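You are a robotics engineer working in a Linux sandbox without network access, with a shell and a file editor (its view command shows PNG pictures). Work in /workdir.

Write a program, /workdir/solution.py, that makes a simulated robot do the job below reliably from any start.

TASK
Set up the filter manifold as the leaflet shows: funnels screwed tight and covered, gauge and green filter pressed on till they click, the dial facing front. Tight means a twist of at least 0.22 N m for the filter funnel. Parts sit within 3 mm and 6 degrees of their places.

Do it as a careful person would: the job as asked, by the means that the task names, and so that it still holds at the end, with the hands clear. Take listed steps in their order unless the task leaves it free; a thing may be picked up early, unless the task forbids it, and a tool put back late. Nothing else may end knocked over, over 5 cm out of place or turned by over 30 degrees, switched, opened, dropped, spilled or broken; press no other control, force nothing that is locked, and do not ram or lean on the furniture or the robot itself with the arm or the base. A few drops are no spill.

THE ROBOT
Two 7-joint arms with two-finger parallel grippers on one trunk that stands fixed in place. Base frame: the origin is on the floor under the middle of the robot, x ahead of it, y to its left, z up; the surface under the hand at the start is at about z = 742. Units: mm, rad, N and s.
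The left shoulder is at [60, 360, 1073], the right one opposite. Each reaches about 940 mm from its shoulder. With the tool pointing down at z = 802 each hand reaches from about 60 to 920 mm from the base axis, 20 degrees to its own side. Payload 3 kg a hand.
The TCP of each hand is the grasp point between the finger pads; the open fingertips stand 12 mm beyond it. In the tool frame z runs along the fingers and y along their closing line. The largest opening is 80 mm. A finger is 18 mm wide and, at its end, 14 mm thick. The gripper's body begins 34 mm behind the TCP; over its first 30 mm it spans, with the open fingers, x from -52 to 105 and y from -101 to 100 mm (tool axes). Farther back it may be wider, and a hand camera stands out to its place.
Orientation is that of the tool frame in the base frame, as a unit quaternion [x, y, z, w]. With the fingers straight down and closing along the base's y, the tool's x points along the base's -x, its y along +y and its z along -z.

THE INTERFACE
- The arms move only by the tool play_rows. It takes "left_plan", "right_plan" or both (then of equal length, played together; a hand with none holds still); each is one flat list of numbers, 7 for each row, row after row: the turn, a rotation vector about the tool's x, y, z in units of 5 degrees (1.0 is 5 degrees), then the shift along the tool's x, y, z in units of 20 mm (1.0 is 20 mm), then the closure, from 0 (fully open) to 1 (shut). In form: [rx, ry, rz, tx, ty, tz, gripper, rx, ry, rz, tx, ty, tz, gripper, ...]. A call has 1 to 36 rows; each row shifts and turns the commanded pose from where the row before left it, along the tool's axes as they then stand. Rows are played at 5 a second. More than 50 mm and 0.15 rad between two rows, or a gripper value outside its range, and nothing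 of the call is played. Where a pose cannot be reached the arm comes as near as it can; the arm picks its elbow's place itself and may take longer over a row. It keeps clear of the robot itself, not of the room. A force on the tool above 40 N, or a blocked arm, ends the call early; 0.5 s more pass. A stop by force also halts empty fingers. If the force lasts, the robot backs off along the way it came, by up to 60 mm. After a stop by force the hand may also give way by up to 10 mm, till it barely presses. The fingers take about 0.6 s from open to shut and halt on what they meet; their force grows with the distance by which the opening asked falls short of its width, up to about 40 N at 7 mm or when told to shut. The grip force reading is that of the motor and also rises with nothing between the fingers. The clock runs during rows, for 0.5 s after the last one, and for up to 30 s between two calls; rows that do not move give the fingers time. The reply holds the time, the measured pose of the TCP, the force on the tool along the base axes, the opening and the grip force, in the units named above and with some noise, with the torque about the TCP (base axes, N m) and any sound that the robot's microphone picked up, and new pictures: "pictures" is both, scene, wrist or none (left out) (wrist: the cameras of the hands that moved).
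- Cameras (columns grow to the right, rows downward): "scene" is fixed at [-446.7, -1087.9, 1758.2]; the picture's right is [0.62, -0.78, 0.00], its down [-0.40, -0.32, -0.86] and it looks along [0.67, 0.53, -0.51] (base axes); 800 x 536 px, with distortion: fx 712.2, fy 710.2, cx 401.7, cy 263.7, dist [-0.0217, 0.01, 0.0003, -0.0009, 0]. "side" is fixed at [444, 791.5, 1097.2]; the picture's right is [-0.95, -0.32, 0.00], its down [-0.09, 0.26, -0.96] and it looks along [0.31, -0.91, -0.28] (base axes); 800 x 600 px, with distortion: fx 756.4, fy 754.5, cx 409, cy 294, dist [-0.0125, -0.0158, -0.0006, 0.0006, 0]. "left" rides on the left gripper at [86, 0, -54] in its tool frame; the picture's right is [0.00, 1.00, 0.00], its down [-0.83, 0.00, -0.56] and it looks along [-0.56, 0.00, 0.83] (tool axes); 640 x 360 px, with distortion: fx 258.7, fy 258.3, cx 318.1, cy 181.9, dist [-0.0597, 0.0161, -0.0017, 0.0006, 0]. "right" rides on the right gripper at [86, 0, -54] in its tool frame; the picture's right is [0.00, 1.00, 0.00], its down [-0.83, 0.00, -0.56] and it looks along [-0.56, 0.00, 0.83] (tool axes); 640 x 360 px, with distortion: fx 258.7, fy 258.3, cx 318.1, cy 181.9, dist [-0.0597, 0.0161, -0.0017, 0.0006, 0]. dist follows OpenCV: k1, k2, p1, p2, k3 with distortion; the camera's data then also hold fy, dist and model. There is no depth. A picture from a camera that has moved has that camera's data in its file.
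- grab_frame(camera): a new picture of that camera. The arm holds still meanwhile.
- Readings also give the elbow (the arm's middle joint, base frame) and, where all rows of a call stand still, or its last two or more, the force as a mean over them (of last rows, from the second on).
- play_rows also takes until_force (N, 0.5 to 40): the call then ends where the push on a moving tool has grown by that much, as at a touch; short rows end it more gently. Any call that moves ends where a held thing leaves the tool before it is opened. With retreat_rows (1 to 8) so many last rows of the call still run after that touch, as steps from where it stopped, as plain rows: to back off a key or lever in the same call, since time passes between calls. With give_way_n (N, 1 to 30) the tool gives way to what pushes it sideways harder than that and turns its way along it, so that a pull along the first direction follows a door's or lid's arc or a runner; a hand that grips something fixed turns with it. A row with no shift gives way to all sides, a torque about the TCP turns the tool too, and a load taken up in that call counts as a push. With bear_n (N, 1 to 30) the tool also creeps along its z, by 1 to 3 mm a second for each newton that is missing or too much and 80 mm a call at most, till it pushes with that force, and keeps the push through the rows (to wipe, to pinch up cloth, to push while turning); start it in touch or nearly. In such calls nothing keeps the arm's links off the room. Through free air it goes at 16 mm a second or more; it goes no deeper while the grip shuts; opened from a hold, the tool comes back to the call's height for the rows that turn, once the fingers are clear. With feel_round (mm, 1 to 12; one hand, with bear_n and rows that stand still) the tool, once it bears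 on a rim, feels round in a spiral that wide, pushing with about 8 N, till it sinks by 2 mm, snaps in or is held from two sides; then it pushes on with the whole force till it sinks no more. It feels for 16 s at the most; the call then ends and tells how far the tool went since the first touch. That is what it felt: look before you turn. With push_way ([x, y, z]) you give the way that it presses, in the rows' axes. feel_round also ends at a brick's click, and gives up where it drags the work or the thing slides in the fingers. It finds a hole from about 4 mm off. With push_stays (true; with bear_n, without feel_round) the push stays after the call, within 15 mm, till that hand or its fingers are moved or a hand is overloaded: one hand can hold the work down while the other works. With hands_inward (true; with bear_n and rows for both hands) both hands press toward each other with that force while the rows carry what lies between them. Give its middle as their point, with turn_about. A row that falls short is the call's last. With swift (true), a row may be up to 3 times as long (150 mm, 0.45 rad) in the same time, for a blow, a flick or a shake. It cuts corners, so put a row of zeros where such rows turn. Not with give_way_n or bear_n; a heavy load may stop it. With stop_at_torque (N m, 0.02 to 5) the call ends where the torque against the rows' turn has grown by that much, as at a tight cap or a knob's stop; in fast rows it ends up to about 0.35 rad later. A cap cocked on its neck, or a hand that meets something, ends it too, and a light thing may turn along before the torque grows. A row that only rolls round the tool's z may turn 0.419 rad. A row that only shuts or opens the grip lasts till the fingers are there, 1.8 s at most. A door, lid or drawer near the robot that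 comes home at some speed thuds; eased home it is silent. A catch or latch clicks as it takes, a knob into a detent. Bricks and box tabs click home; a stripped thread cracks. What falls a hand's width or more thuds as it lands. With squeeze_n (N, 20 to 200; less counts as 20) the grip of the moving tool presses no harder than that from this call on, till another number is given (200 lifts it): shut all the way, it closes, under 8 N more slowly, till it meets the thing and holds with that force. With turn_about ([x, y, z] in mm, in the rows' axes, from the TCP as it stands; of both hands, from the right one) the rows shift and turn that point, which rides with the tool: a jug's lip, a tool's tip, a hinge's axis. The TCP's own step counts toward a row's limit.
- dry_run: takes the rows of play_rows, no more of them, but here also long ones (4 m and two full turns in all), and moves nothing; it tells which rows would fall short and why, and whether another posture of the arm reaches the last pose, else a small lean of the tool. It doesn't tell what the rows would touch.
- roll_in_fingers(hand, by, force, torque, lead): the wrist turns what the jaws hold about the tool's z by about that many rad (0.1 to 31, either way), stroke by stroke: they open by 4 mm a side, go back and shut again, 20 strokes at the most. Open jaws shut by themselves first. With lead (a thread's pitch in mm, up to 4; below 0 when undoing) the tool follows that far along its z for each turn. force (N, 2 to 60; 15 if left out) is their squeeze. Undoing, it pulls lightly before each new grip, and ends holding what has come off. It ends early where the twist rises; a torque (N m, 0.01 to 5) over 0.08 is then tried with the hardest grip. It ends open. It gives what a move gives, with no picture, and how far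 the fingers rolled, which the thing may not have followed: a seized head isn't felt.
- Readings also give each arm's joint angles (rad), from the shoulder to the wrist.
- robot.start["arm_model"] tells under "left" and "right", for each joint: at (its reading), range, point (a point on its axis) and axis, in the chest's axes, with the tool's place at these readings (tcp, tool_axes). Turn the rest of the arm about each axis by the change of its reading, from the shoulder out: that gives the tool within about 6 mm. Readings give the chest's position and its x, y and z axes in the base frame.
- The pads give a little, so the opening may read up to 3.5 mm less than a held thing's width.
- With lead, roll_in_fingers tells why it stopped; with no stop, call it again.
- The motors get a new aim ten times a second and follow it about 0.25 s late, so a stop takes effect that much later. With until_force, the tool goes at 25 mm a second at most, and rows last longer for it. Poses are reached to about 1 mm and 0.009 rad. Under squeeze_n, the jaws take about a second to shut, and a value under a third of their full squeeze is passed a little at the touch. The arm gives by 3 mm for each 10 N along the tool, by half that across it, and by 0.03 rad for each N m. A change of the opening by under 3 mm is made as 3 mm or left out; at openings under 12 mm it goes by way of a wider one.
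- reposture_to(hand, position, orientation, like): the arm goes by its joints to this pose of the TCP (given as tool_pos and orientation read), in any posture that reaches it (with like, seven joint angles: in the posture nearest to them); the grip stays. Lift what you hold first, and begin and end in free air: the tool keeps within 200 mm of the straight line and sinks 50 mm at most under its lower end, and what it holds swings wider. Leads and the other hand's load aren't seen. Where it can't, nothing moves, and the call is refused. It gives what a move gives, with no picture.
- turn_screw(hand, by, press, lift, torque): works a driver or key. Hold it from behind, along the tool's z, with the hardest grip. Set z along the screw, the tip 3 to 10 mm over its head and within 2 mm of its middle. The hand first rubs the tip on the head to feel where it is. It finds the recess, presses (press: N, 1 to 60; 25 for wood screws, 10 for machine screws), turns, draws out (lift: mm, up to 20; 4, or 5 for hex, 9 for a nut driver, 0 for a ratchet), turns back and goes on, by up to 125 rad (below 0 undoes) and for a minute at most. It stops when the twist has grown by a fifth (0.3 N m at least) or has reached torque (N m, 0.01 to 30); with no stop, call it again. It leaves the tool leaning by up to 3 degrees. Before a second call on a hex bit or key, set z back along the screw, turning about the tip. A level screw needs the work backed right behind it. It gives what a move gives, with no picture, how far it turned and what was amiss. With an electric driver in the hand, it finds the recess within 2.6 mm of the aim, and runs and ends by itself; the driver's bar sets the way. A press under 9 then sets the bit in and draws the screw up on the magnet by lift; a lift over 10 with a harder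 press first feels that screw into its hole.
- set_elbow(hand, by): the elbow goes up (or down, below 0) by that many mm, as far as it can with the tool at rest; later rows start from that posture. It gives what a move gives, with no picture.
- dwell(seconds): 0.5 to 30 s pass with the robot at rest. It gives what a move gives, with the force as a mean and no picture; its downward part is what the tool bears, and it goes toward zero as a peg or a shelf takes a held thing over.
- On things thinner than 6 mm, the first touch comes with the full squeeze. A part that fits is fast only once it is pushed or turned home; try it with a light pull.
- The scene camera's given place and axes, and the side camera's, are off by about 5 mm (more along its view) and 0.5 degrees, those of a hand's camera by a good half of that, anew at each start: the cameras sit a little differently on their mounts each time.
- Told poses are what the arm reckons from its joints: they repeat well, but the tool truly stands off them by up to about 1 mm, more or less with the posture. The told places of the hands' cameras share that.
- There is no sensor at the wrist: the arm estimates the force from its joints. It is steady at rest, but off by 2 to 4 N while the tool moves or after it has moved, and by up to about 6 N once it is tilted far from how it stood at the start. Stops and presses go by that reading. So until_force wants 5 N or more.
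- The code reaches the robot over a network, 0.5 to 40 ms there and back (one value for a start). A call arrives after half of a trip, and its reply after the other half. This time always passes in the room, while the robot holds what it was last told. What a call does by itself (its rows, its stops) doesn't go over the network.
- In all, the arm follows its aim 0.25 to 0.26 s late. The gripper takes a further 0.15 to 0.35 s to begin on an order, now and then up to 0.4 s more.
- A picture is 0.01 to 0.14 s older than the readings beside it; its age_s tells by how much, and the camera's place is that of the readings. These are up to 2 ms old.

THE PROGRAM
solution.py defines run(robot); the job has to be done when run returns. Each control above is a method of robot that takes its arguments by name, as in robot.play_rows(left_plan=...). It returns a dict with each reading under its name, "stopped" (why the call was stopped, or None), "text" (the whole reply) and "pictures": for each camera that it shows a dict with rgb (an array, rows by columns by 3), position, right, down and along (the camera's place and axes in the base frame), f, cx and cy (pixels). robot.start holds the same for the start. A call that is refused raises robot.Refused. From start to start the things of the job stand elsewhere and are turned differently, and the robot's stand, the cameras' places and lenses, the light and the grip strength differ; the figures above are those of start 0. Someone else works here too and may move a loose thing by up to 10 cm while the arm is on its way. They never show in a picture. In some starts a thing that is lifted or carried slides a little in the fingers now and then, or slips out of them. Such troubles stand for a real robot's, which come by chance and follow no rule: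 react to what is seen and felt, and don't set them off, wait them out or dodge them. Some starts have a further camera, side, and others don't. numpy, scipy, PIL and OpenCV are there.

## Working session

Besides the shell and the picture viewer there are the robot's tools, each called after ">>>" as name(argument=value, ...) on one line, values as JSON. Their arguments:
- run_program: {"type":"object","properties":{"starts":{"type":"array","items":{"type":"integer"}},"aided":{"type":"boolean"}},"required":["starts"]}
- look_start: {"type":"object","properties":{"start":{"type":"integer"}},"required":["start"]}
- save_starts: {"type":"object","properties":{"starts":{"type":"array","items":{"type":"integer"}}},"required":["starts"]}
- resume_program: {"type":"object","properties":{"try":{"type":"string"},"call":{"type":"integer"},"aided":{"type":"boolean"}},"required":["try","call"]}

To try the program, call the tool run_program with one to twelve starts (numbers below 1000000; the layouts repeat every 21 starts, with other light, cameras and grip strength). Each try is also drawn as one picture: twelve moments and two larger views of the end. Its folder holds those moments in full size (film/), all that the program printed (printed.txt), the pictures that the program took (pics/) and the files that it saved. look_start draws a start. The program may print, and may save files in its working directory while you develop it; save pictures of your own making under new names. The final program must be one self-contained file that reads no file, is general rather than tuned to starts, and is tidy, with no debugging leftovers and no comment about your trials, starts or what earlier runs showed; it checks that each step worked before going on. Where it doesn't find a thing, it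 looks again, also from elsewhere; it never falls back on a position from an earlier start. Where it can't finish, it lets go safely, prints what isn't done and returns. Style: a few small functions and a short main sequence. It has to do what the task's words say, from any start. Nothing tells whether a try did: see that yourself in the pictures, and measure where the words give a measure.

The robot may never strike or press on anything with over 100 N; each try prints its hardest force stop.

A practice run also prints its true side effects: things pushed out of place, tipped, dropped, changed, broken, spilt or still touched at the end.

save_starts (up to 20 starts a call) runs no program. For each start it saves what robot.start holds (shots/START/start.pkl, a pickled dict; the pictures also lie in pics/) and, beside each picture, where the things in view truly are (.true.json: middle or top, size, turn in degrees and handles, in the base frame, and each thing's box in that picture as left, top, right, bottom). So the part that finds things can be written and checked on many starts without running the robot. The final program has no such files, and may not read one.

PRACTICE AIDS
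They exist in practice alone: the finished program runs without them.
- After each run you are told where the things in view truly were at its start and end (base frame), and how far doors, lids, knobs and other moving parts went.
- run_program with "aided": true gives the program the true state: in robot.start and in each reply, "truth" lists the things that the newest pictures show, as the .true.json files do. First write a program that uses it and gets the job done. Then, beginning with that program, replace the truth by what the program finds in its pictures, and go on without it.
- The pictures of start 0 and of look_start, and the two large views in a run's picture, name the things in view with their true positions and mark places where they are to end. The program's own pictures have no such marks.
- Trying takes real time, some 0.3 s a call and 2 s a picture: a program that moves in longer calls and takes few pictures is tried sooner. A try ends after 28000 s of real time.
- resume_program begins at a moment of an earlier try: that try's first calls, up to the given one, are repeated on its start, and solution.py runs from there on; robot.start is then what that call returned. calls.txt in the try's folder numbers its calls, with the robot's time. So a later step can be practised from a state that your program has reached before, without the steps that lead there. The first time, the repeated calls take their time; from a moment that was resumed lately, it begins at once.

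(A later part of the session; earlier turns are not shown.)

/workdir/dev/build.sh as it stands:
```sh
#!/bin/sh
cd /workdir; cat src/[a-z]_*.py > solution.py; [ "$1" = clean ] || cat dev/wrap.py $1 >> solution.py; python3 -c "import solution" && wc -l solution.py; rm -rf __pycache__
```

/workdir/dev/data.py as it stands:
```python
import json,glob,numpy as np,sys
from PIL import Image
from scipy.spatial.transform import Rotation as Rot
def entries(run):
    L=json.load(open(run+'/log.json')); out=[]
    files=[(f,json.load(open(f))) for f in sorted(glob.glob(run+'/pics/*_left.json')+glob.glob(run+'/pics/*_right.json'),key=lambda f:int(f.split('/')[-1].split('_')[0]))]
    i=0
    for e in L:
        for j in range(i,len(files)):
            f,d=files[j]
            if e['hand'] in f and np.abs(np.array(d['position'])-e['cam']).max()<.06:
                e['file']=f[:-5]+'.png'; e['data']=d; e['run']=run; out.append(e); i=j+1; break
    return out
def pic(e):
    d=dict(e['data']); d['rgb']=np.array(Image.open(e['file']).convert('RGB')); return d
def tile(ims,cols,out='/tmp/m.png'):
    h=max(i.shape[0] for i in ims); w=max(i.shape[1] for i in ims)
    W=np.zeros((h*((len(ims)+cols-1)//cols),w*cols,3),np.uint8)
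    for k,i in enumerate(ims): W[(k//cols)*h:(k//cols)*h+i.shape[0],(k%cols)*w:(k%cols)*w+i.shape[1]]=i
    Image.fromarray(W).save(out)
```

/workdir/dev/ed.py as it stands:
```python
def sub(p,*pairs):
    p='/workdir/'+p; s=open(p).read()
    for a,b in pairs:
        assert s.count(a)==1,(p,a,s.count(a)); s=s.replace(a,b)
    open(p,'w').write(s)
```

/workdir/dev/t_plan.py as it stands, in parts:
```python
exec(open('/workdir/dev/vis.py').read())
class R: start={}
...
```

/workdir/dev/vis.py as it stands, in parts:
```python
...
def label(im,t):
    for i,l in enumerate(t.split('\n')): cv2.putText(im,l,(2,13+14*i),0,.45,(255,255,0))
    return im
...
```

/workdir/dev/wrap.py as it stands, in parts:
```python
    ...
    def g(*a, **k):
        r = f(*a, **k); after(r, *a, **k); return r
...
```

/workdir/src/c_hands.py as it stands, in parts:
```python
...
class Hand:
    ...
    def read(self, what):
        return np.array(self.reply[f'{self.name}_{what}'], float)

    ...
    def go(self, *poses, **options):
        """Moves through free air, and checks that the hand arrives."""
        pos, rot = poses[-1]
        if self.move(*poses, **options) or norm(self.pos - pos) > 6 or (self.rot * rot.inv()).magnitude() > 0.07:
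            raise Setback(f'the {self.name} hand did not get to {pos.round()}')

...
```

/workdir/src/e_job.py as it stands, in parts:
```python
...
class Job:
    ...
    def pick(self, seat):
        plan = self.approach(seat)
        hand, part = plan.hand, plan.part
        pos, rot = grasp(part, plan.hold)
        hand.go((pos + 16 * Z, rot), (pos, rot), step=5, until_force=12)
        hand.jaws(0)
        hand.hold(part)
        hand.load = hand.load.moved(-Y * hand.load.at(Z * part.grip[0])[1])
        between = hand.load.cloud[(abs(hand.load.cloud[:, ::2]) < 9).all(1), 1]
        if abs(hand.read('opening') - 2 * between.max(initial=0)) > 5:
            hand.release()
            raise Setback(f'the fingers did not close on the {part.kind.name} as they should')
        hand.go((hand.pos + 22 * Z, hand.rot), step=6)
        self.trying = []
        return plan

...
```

```bash
cd /workdir; for r in runs/016*; do grep -B2 SETBACK $r/trace.txt | cut -c1-190; grep -E "## (done|END)" $r/trace.txt | tr '\n' ' '; done
cat > dev/stats.py <<'E'
import re,sys,glob,numpy as np
np.set_printoptions(suppress=True,precision=2,linewidth=200)
S={}
for f in sum([glob.glob(f'/workdir/runs/{a}*/trace.txt') for a in sys.argv[1:]],[]):
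    tag='';k=0
    for l in open(f):
        if not l.startswith('##'):
            t=l.split()[1]; k=k+1 if t==tag else 0; tag=t
        m=re.match(r'## (\w+) (\w+) s (\S+) at .* tilt (\d+).* ERR \[(.*?)\] tilt (\d+)',l)
        if m: S.setdefault((m[1],m[2],k%2 if m[1] not in('survey','review') else 0),[]).append([float(m[3]),*map(float,m[5].split()),int(m[4])-int(m[6])])
for k in sorted(S):
    a=np.array(S[k]); g=a[np.abs(a[:,1:4]).max(1)<20]
    if len(g): print(*k,len(a),len(a)-len(g) or '','s',np.percentile(g[:,0],[0,20,50]),'mean',g[:,1:].mean(0).round(1),'max',abs(g[:,1:]).max(0).round(1))
E
python3 dev/stats.py 016
```

```text
80 pick.approach r t 200.4 [640.7, -13.2, 843.3] 32/10/0 F [-0.7, 0.2, 1.5] Tz 0.15 o 64.4 
## refind support s 0.01 at [640.6 -14.3 754.3] tilt 5 ERR [-184.4   32.7  -74.7] tilt 0 moved [-0.  -0.1 -0.2]
## SETBACK the membrane support is not where it was
--
114 pick.approach r t 285.1 [637.1, -104.0, 842.8] 12/10/0 F [0.4, 0.5, 1.1] Tz 0.08 o 63.4 
## refind support s 0.01 at [ 629.8 -113.4  756.1] tilt 5 ERR [-190.2   14.6  -72.9] tilt 0 moved [-6.9 -9.8  1.6]
## SETBACK the membrane support is not where it was
--
131 pick l t 323.0 [854.8, 258.7, 796.2] -5/15/0 F [0.8, 0.7, -1.0] Tz -0.07 o 38.6 
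132 set_down l t 326.6 [649.7, -81.2, 816.6] -17/15/0 F [1.5, 0.4, 0.1] Tz 0.14 o 0.0 ['stopped in row 16 (left hand): the held thing left the tool; the commanded pose is now the measured on
## SETBACK the membrane support slipped out of the fingers
--
214 pick.approach r t 588.0 [629.0, -377.7, 892.7] 0/25/0 F [0.2, 0.4, 0.6] Tz 0.02 o 79.9 
## refind funnel s 0.01 at [ 642.8 -374.8  786.2] tilt 1 ERR [-88.2  12.2   0.2] tilt 0 moved [10.7  3.5  0.2]
## SETBACK the filter funnel is not where it was
--
275 pick.approach r t 767.9 [729.8, -386.2, 893.2] 0/25/0 F [0.1, -0.1, 1.1] Tz 0.1 o 79.9 
## refind funnel s 0.01 at [ 743.8 -381.9  783.1] tilt 1 ERR [-87.2  13.1  -2.9] tilt 0 moved [12.2  4.7 -2.9]
## SETBACK the filter funnel is not where it was
--
352 pick r t 982.8 [720.3, -497.1, 794.2] -5/10/0 F [0.7, 0.0, -1.2] Tz 0.2 o 16.8 
353 install r t 985.4 [755.4, -367.0, 964.6] -1/10/0 F [-0.9, -1.2, 0.9] Tz 0.01 o 0.0 ['heard: thud', 'stopped in row 11 (right hand): the held thing left the tool; the commanded pose is no
## SETBACK the funnel cover slipped out of the fingers
--
382 pick.approach r t 1075.7 [819.0, -504.5, 847.7] -5/5/0 F [-0.7, 0.9, 0.2] Tz -0.14 o 40.9 
## refind cover s 0.21 at [ 831.6 -509.7  764.5] tilt 4 ERR [  77.6 -100.7    4.5] tilt 0 moved [11.3 -5.2  3.8]
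## SETBACK the funnel cover is not where it was
## done 0 cpu 51 ## done 3 cpu 61 ## done 4 cpu 67 ## done 4 cpu 100 ## done 6 cpu 107 ## done 7 cpu 110 ## done 9 cpu 174 ## done 10 cpu 178 ## done 11 cpu 180 ## END cpu 180 68 pick.approach l t 172.9 [608.3, 294.1, 837.0] -5/10/0 F [0.0, 0.8, 0.0] Tz 0.22 o 63.6 
## refind support s 0.04 at [607.6 294.2 750.4] tilt 3 ERR [-100.4   -0.8    0.4] tilt 0 moved [-0.7 -0.1  0.4]
## SETBACK the membrane support is not where it was
--
101 pick.approach r t 251.8 [633.2, -44.8, 833.3] 16/10/0 F [0.4, 0.7, -1.1] Tz 0.05 o 63.6 
## refind support s 0.02 at [621.9 -53.6 747. ] tilt 1 ERR [-196.1   19.4  -72. ] tilt 0 moved [-11.7  -8.5   2. ]
## SETBACK the membrane support is not where it was
--
184 pick.approach r t 481.9 [625.4, -339.6, 882.8] 0/25/0 F [0.7, 0.5, 0.1] Tz 0.12 o 79.8 
## refind funnel s 0.01 at [ 628.7 -327.8  775.1] tilt 2 ERR [-97.3   8.2  -0.9] tilt 0 moved [ 2.8 11.8 -0.8]
## SETBACK the filter funnel is not where it was
--
253 pick.approach r t 669.4 [724.0, -336.4, 882.7] 0/25/0 F [-0.3, 2.4, -0.3] Tz 0.04 o 80.0 
## refind funnel s 0.01 at [ 733.5 -322.7  772.8] tilt 1 ERR [-92.5   9.3  -3.2] tilt 0 moved [ 7.3 12.9 -3.1]
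## SETBACK the filter funnel is not where it was
--
329 pick.approach r t 880.4 [629.0, -448.9, 836.3] -5/15/0 F [-0.1, 1.1, 2.1] Tz 0.02 o 40.8 
## refind cover s 0.10 at [ 637.9 -454.   754.8] tilt 1 ERR [-92.1  -8.    4.8] tilt 0 moved [ 8.3 -4.7  4.3]
## SETBACK the funnel cover is not where it was
--
352 pick.approach r t 933.6 [729.8, -444.8, 836.6] -5/5/0 F [-3.2, 0.5, -0.9] Tz 0.04 o 40.8 
## refind cover s 0.11 at [ 723.4 -450.5  749.5] tilt 3 ERR [-106.6   -8.5   -0.5] tilt 0 moved [-6.4 -5.3 -1.5]
## SETBACK the funnel cover is not where it was
--
364 pick.approach r t 961.2 [829.1, -442.3, 836.6] -5/5/0 F [0.1, 1.9, -0.2] Tz 0.14 o 40.8 
## refind cover s 0.19 at [ 842.9 -439.2  754. ] tilt 4 ERR [ 26.9 -53.2   4. ] tilt 0 moved [12.6  3.1  3.9]
## SETBACK the funnel cover is not where it was
## done 0 cpu 50 ## done 3 cpu 58 ## done 4 cpu 63 ## done 6 cpu 71 ## done 7 cpu 74 ## done 9 cpu 80 ## done 10 cpu 84 ## done 10 cpu 144 ## done 11 cpu 146 ## END cpu 146 check_load cover 0 6  s [0.73 0.76 0.79] mean [-0.7  0.1  0.3  1. ] max [1.  1.2 0.7 2. ]
check_load cover 1 6  s [0.72 0.73 0.79] mean [-0.5  0.3  0.6  1.7] max [1.  1.  1.2 3. ]
check_load filter 0 2  s [1.08 1.08 1.09] mean [-0.2  0.5 -0.   1. ] max [0.6 0.6 0.1 1. ]
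check_load filter 1 2  s [1.05 1.07 1.1 ] mean [-0.   0.2 -0.1  1. ] max [0.2 0.3 0.5 1. ]
check_load funnel 0 6  s [1.13 1.16 1.17] mean [-0.3  0.8  0.5  0. ] max [0.7 1.1 1.1 0. ]
check_load funnel 1 6  s [1.17 1.17 1.21] mean [-0.2  0.9  0.5  0. ] max [0.3 1.7 1.2 0. ]
check_load gauge 0 2  s [1.28 1.3  1.33] mean [-0.3  0.4 -0.4 -0.5] max [0.3 0.8 0.6 1. ]
check_load gauge 1 2  s [1.31 1.32 1.34] mean [-0.2  0.8 -0.2 -0.5] max [0.4 1.  0.3 1. ]
check_load support 0 6  s [0.54 0.64 0.69] mean [ 0.2  0.5 -0.2  0.7] max [0.5 1.4 0.6 1. ]
check_load support 1 6  s [0.54 0.65 0.72] mean [ 0.3  0.5 -0.1  0.5] max [0.8 1.1 0.3 1. ]
install cover 0 6  s [0.89 0.92 0.99] mean [ 0.3  0.3 -0.2  1.8] max [0.6 1.  0.8 2. ]
install support 0 6  s [0.61 0.96 1.02] mean [ 1.   0.2 -0.9  0.7] max [2.5 1.6 1.6 1. ]
refind cover 0 11 4 s [0.94 1.01 1.15] mean [-0.1  0.3  0.1  1.4] max [0.6 0.7 0.3 2. ]
refind cover 1 7  s [0.84 0.86 0.97] mean [-0.7  0.4  0.6  1. ] max [1.3 0.8 1.  1. ]
refind filter 0 4  s [1.11 1.15 1.19] mean [ 0.1  0.2 -0.1  0.5] max [0.9 0.6 0.6 1. ]
refind filter 1 4  s [1.16 1.2  1.23] mean [-0.3  0.2  0.1  0.5] max [0.7 0.7 0.3 1. ]
refind funnel 0 10 4 s [1.13 1.25 1.3 ] mean [ 0.8  0.3 -0.4  0. ] max [1.5 0.7 1.1 0. ]
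refind funnel 1 6  s [0.97 1.02 1.12] mean [ 0.3  0.2 -0.1  0. ] max [1.  0.5 0.2 0. ]
refind gauge 0 2  s [1.33 1.35 1.37] mean [0.  0.4 0.2 0. ] max [0.1 0.8 0.4 0. ]
refind gauge 1 2  s [1.13 1.18 1.25] mean [-0.3  0.4  0.4  0. ] max [0.4 0.7 0.6 0. ]
refind support 0 16 4 s [0.79 1.08 1.15] mean [ 0.   0.3 -0.5  0.2] max [1.2 1.  2.3 1. ]
refind support 1 12  s [0.88 0.95 1.  ] mean [ 0.2  0.3 -0.5  0.5] max [0.8 0.9 1.5 1. ]
refind_manifold manifold 0 22  s [0.81 1.08 1.22] mean [-0.   0.4 -0.   0. ] max [1.  1.2 0.6 0. ]
refind_manifold manifold 1 16  s [0.59 1.07 1.19] mean [-0.   0.3 -0.2  0. ] max [0.9 1.1 0.6 0. ]
review cover 0 50 4 s [0.66 0.79 1.15] mean [ 0.2 -0.   0.3  0.7] max [1.1 0.5 1.5 2. ]
review funnel 0 23 2 s [1.07 1.09 1.18] mean [ 0.6 -0.1 -0.6  0.5] max [1.3 0.7 2.1 2. ]
review support 0 28 8 s [0.87 0.89 0.94] mean [ 0.1 -0.5  0.   0.3] max [1.1 1.6 1.1 1. ]
survey cover 0 40  s [1.08 1.15 1.18] mean [ 0.3 -0.1  0.1  0. ] max [1.2 0.5 0.8 0. ]
survey filter 0 2  s [0.85 0.88 0.93] mean [ 0.  -0.9  1.5  0. ] max [0.3 1.5 2.2 0. ]
survey funnel 0 27  s [0.88 1.09 1.18] mean [ 0.5 -0.1 -0.6  0. ] max [1.3 0.7 2.1 0. ]
survey gauge 0 2  s [1.06 1.09 1.14] mean [ 0.3 -0.4 -0.4  0. ] max [0.7 1.  0.6 0. ]
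survey manifold 0 18  s [1.03 1.06 1.12] mean [-0.3 -0.2  0.2  0. ] max [1.  0.6 0.7 0. ]
survey support 0 13  s [0.88 1.09 1.1 ] mean [ 0.6 -0.8 -0.6 -0.1] max [1.  1.7 1.1 1. ]
```

```bash
cd /workdir && cat > dev/show.py <<'E'
exec(open('/workdir/dev/vis.py').read())
ims=[]
for a in sys.argv[1:]:
    r,ns=a.split(':'); E=entries(glob.glob('/workdir/runs/'+r.replace('_','_start'))[0])
    for n in ns.split(','):
        e=[e for e in E if e['n']==int(n)][0]; ims.append(label(np.ascontiguousarray((255*(pic(e)['rgb'][::-1,::-1]/255)**.8).astype(np.uint8)),f"{r} {n} {e['tag']}"))
tile(ims,3 if len(ims)>4 or len(ims)==3 else 2)
E
python3 dev/show.py 016_4:68,184,329 016_0:80,214,382
```

```text
(no output)
```

View /tmp/m.png

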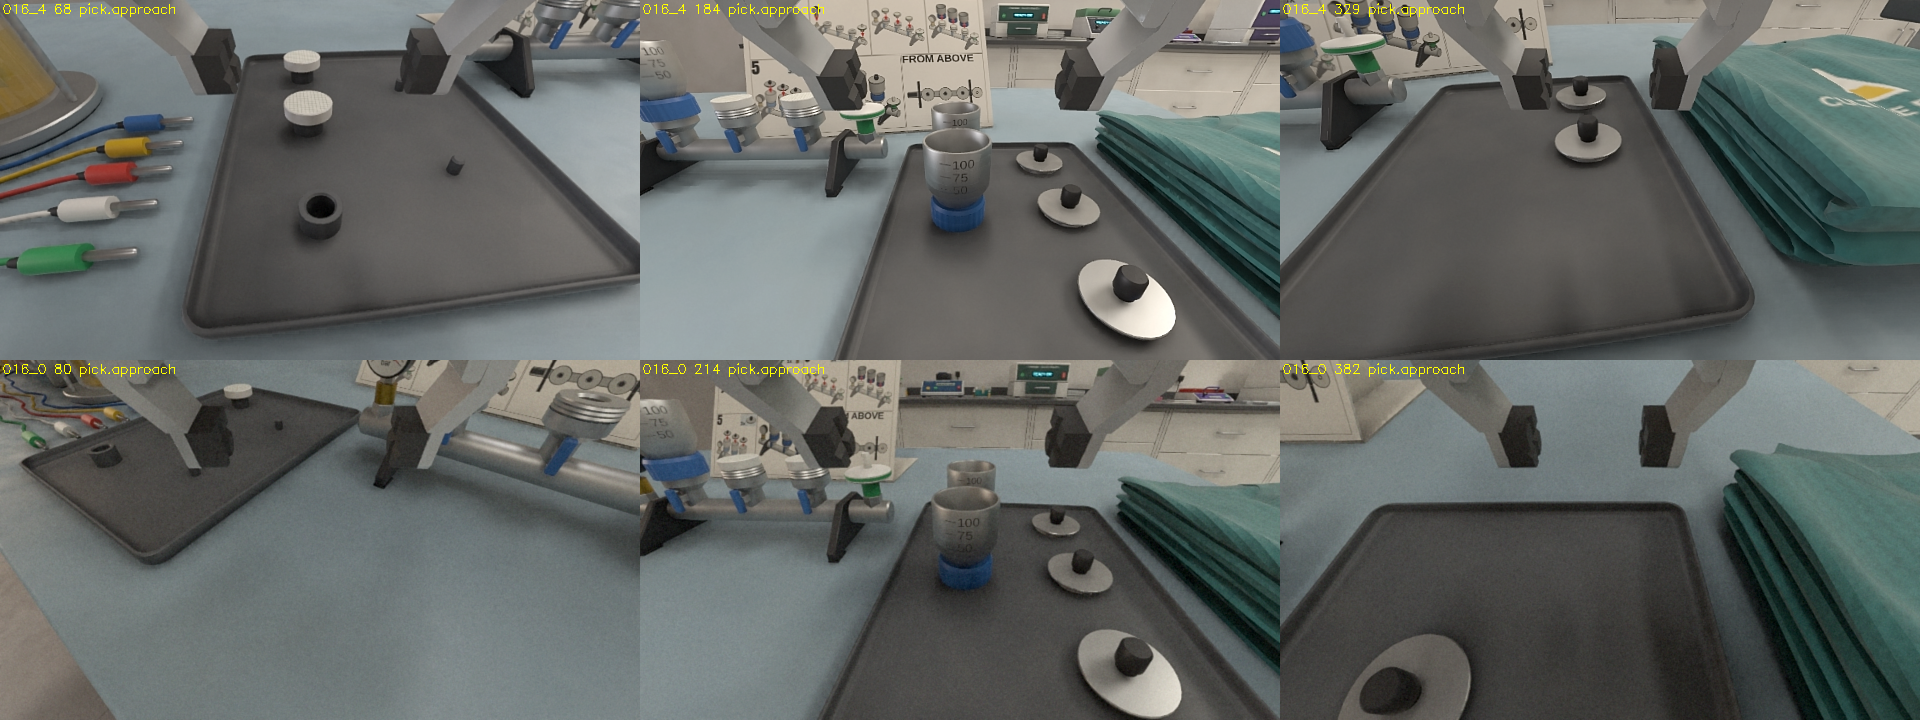

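```bash
cd /workdir && python3 - <<'E'
exec(open('dev/ed.py').read())
sub('src/e_job.py',("""        hand.go((hand.pos + 22 * Z, hand.rot), step=6)
""","""        self.bench.loose.remove(part)
        hand.go((hand.pos + 22 * Z, hand.rot), step=6)
"""))
E
dev/build.sh; grep -v -E "## (survey|review)|sweep" runs/016_start0/trace.txt | awk '/^131 /,/^163 /' | cut -c1-200
```

```text
1132 solution.py
131 pick l t 323.0 [854.8, 258.7, 796.2] -5/15/0 F [0.8, 0.7, -1.0] Tz -0.07 o 38.6 
132 set_down l t 326.6 [649.7, -81.2, 816.6] -17/15/0 F [1.5, 0.4, 0.1] Tz 0.14 o 0.0 ['stopped in row 16 (left hand): the held thing left the tool; the commanded pose is now the measured one']
## SETBACK the membrane support slipped out of the fingers
## done 4 cpu 100
## plan membrane support left 102 -125/-56/-1 > -18/35/0 [ 635.9 -103.8  742.6]
143 approach.park r t 378.8 [520.6, -430.2, 1048.2] 0/0/0 F [-0.2, 0.0, 0.5] Tz -0.12 o 79.5 
144 pick.approach l t 385.7 [704.9, 11.0, 840.1] -125/-55/-1 F [1.5, -0.6, 0.3] Tz 0.08 o 39.6 
## refind support s 1.07 at [707.6  14.7 752.7] tilt 179 ERR [-0.4  0.7 -2.3] tilt 180 moved [ 0.   1.6 -1.9]
145 pick.approach l t 386.9 [705.8, 12.0, 792.8] -125/-56/-1 F [2.4, 0.0, -0.3] Tz 0.24 o 39.6 
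## refind support s 1.01 at [708.3  14.4 753.5] tilt 180 ERR [ 0.3  0.4 -1.5] tilt 180 moved [ 0.7 -0.4  0.8]
146 pick l t 389.1 [706.2, 11.6, 765.9] -125/-56/0 F [0.8, 0.1, 0.5] Tz 0.19 o 39.6 
147 pick.jaws l t 390.4 [706.3, 11.4, 766.3] -125/-55/0 F [1.1, -0.4, 1.1] Tz 0.15 o 13.5 
148 pick l t 391.9 [705.7, 11.6, 788.1] -125/-55/-1 F [0.3, 0.4, -0.4] Tz 0.0 o 13.5 
149 set_down l t 397.2 [617.8, -98.0, 785.4] -18/35/0 F [0.9, 0.3, 0.2] Tz 0.09 o 13.5 
150 set_down l t 400.5 [617.3, -97.9, 765.0] -18/35/0 F [1.9, 1.3, 0.7] Tz -0.02 o 13.5 ["stopped in row 14 (left hand): the force on the tool changed by as much as was asked; the commanded pose now l
151 release.jaws l t 401.9 [617.3, -97.8, 765.0] -18/35/0 F [1.5, 0.2, -0.5] Tz 0.17 o 33.3 
152 set_down l t 403.6 [617.2, -97.8, 824.9] -18/35/0 F [0.6, 0.1, -1.0] Tz 0.01 o 33.3 
## plan membrane support right 22 -18/-40/0 > 7/50/0 None
153 approach.park l t 408.7 [520.5, 430.1, 1047.3] 0/0/0 F [1.0, 0.0, -0.6] Tz -0.03 o 33.3 
154 pick.approach r t 413.2 [641.4, -104.9, 841.1] -18/-40/0 F [-1.0, -0.1, 2.1] Tz 0.09 o 63.4 
## refind support s 0.79 at [628.8 -98.7 763. ] tilt 90 ERR [-0.2 -0.7  1. ] tilt 90 moved [-0.4  2.9  0.3]
155 pick.approach r t 414.4 [641.0, -102.0, 793.7] -18/-40/-1 F [-1.4, -0.6, 1.9] Tz 0.0 o 63.4 
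## refind support s 0.88 at [629.2 -98.5 760.8] tilt 91 ERR [ 0.2 -0.5 -1.2] tilt 90 moved [ 0.3  0.2 -2.2]
156 pick r t 416.6 [641.6, -103.0, 763.5] -18/-41/0 F [-0.4, -0.8, 1.7] Tz -0.02 o 63.4 
157 pick.jaws r t 417.9 [641.5, -102.6, 763.3] -18/-41/0 F [0.2, -1.1, 1.6] Tz -0.05 o 38.3 
158 pick r t 419.5 [641.7, -102.7, 786.1] -18/-41/0 F [-1.5, -0.1, -1.4] Tz -0.2 o 38.3 
159 install r t 424.2 [812.4, -210.5, 896.3] 7/50/0 F [1.2, 3.7, 0.5] Tz -0.4 o 38.3 
## check_load support s 0.54 at [ 815.1 -210.   882.7] tilt 1 ERR [ 0.1  0.  -0.3] tilt 1 moved [ 0.   0.1 -0.6]
## refind_manifold manifold s 1.22 at [ 820.7 -128.2  786.6] tilt 0 yaw -2.9 ERR [ 0.7 -0.2 -0.4] tilt 0 yaw -3.0 moved [ 0.8  0.3 -1. ]
160 install r t 425.9 [814.0, -209.8, 872.5] 7/50/0 F [0.5, 1.9, 2.4] Tz 0.1 o 38.3 
## check_load support s 0.54 at [ 816.7 -209.5  858.9] tilt 1 ERR [ 0.7  0.5 -0.1] tilt 1 moved [ 0.1 -0.3 -0. ]
## refind_manifold manifold s 1.07 at [ 820.9 -128.3  786.4] tilt 0 yaw -2.9 ERR [ 0.9 -0.3 -0.6] tilt 0 yaw -3.0 moved [ 0.3 -0.1 -0.2]
161 install.insert r t 427.2 [814.5, -210.8, 862.1] 7/50/0 F [1.2, 2.2, 2.5] Tz -0.09 o 38.3 
162 install.insert r t 430.7 [814.1, -210.4, 845.9] 7/50/0 F [0.7, 1.7, 3.0] Tz 0.06 o 38.3 ["stopped in row 15 (right hand): the force on the tool changed by as much as was asked; the commanded pose 
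163 release.jaws r t 432.0 [814.1, -210.4, 845.9] 7/50/0 F [0.7, 2.0, 1.8] Tz 0.07 o 50.5 
```

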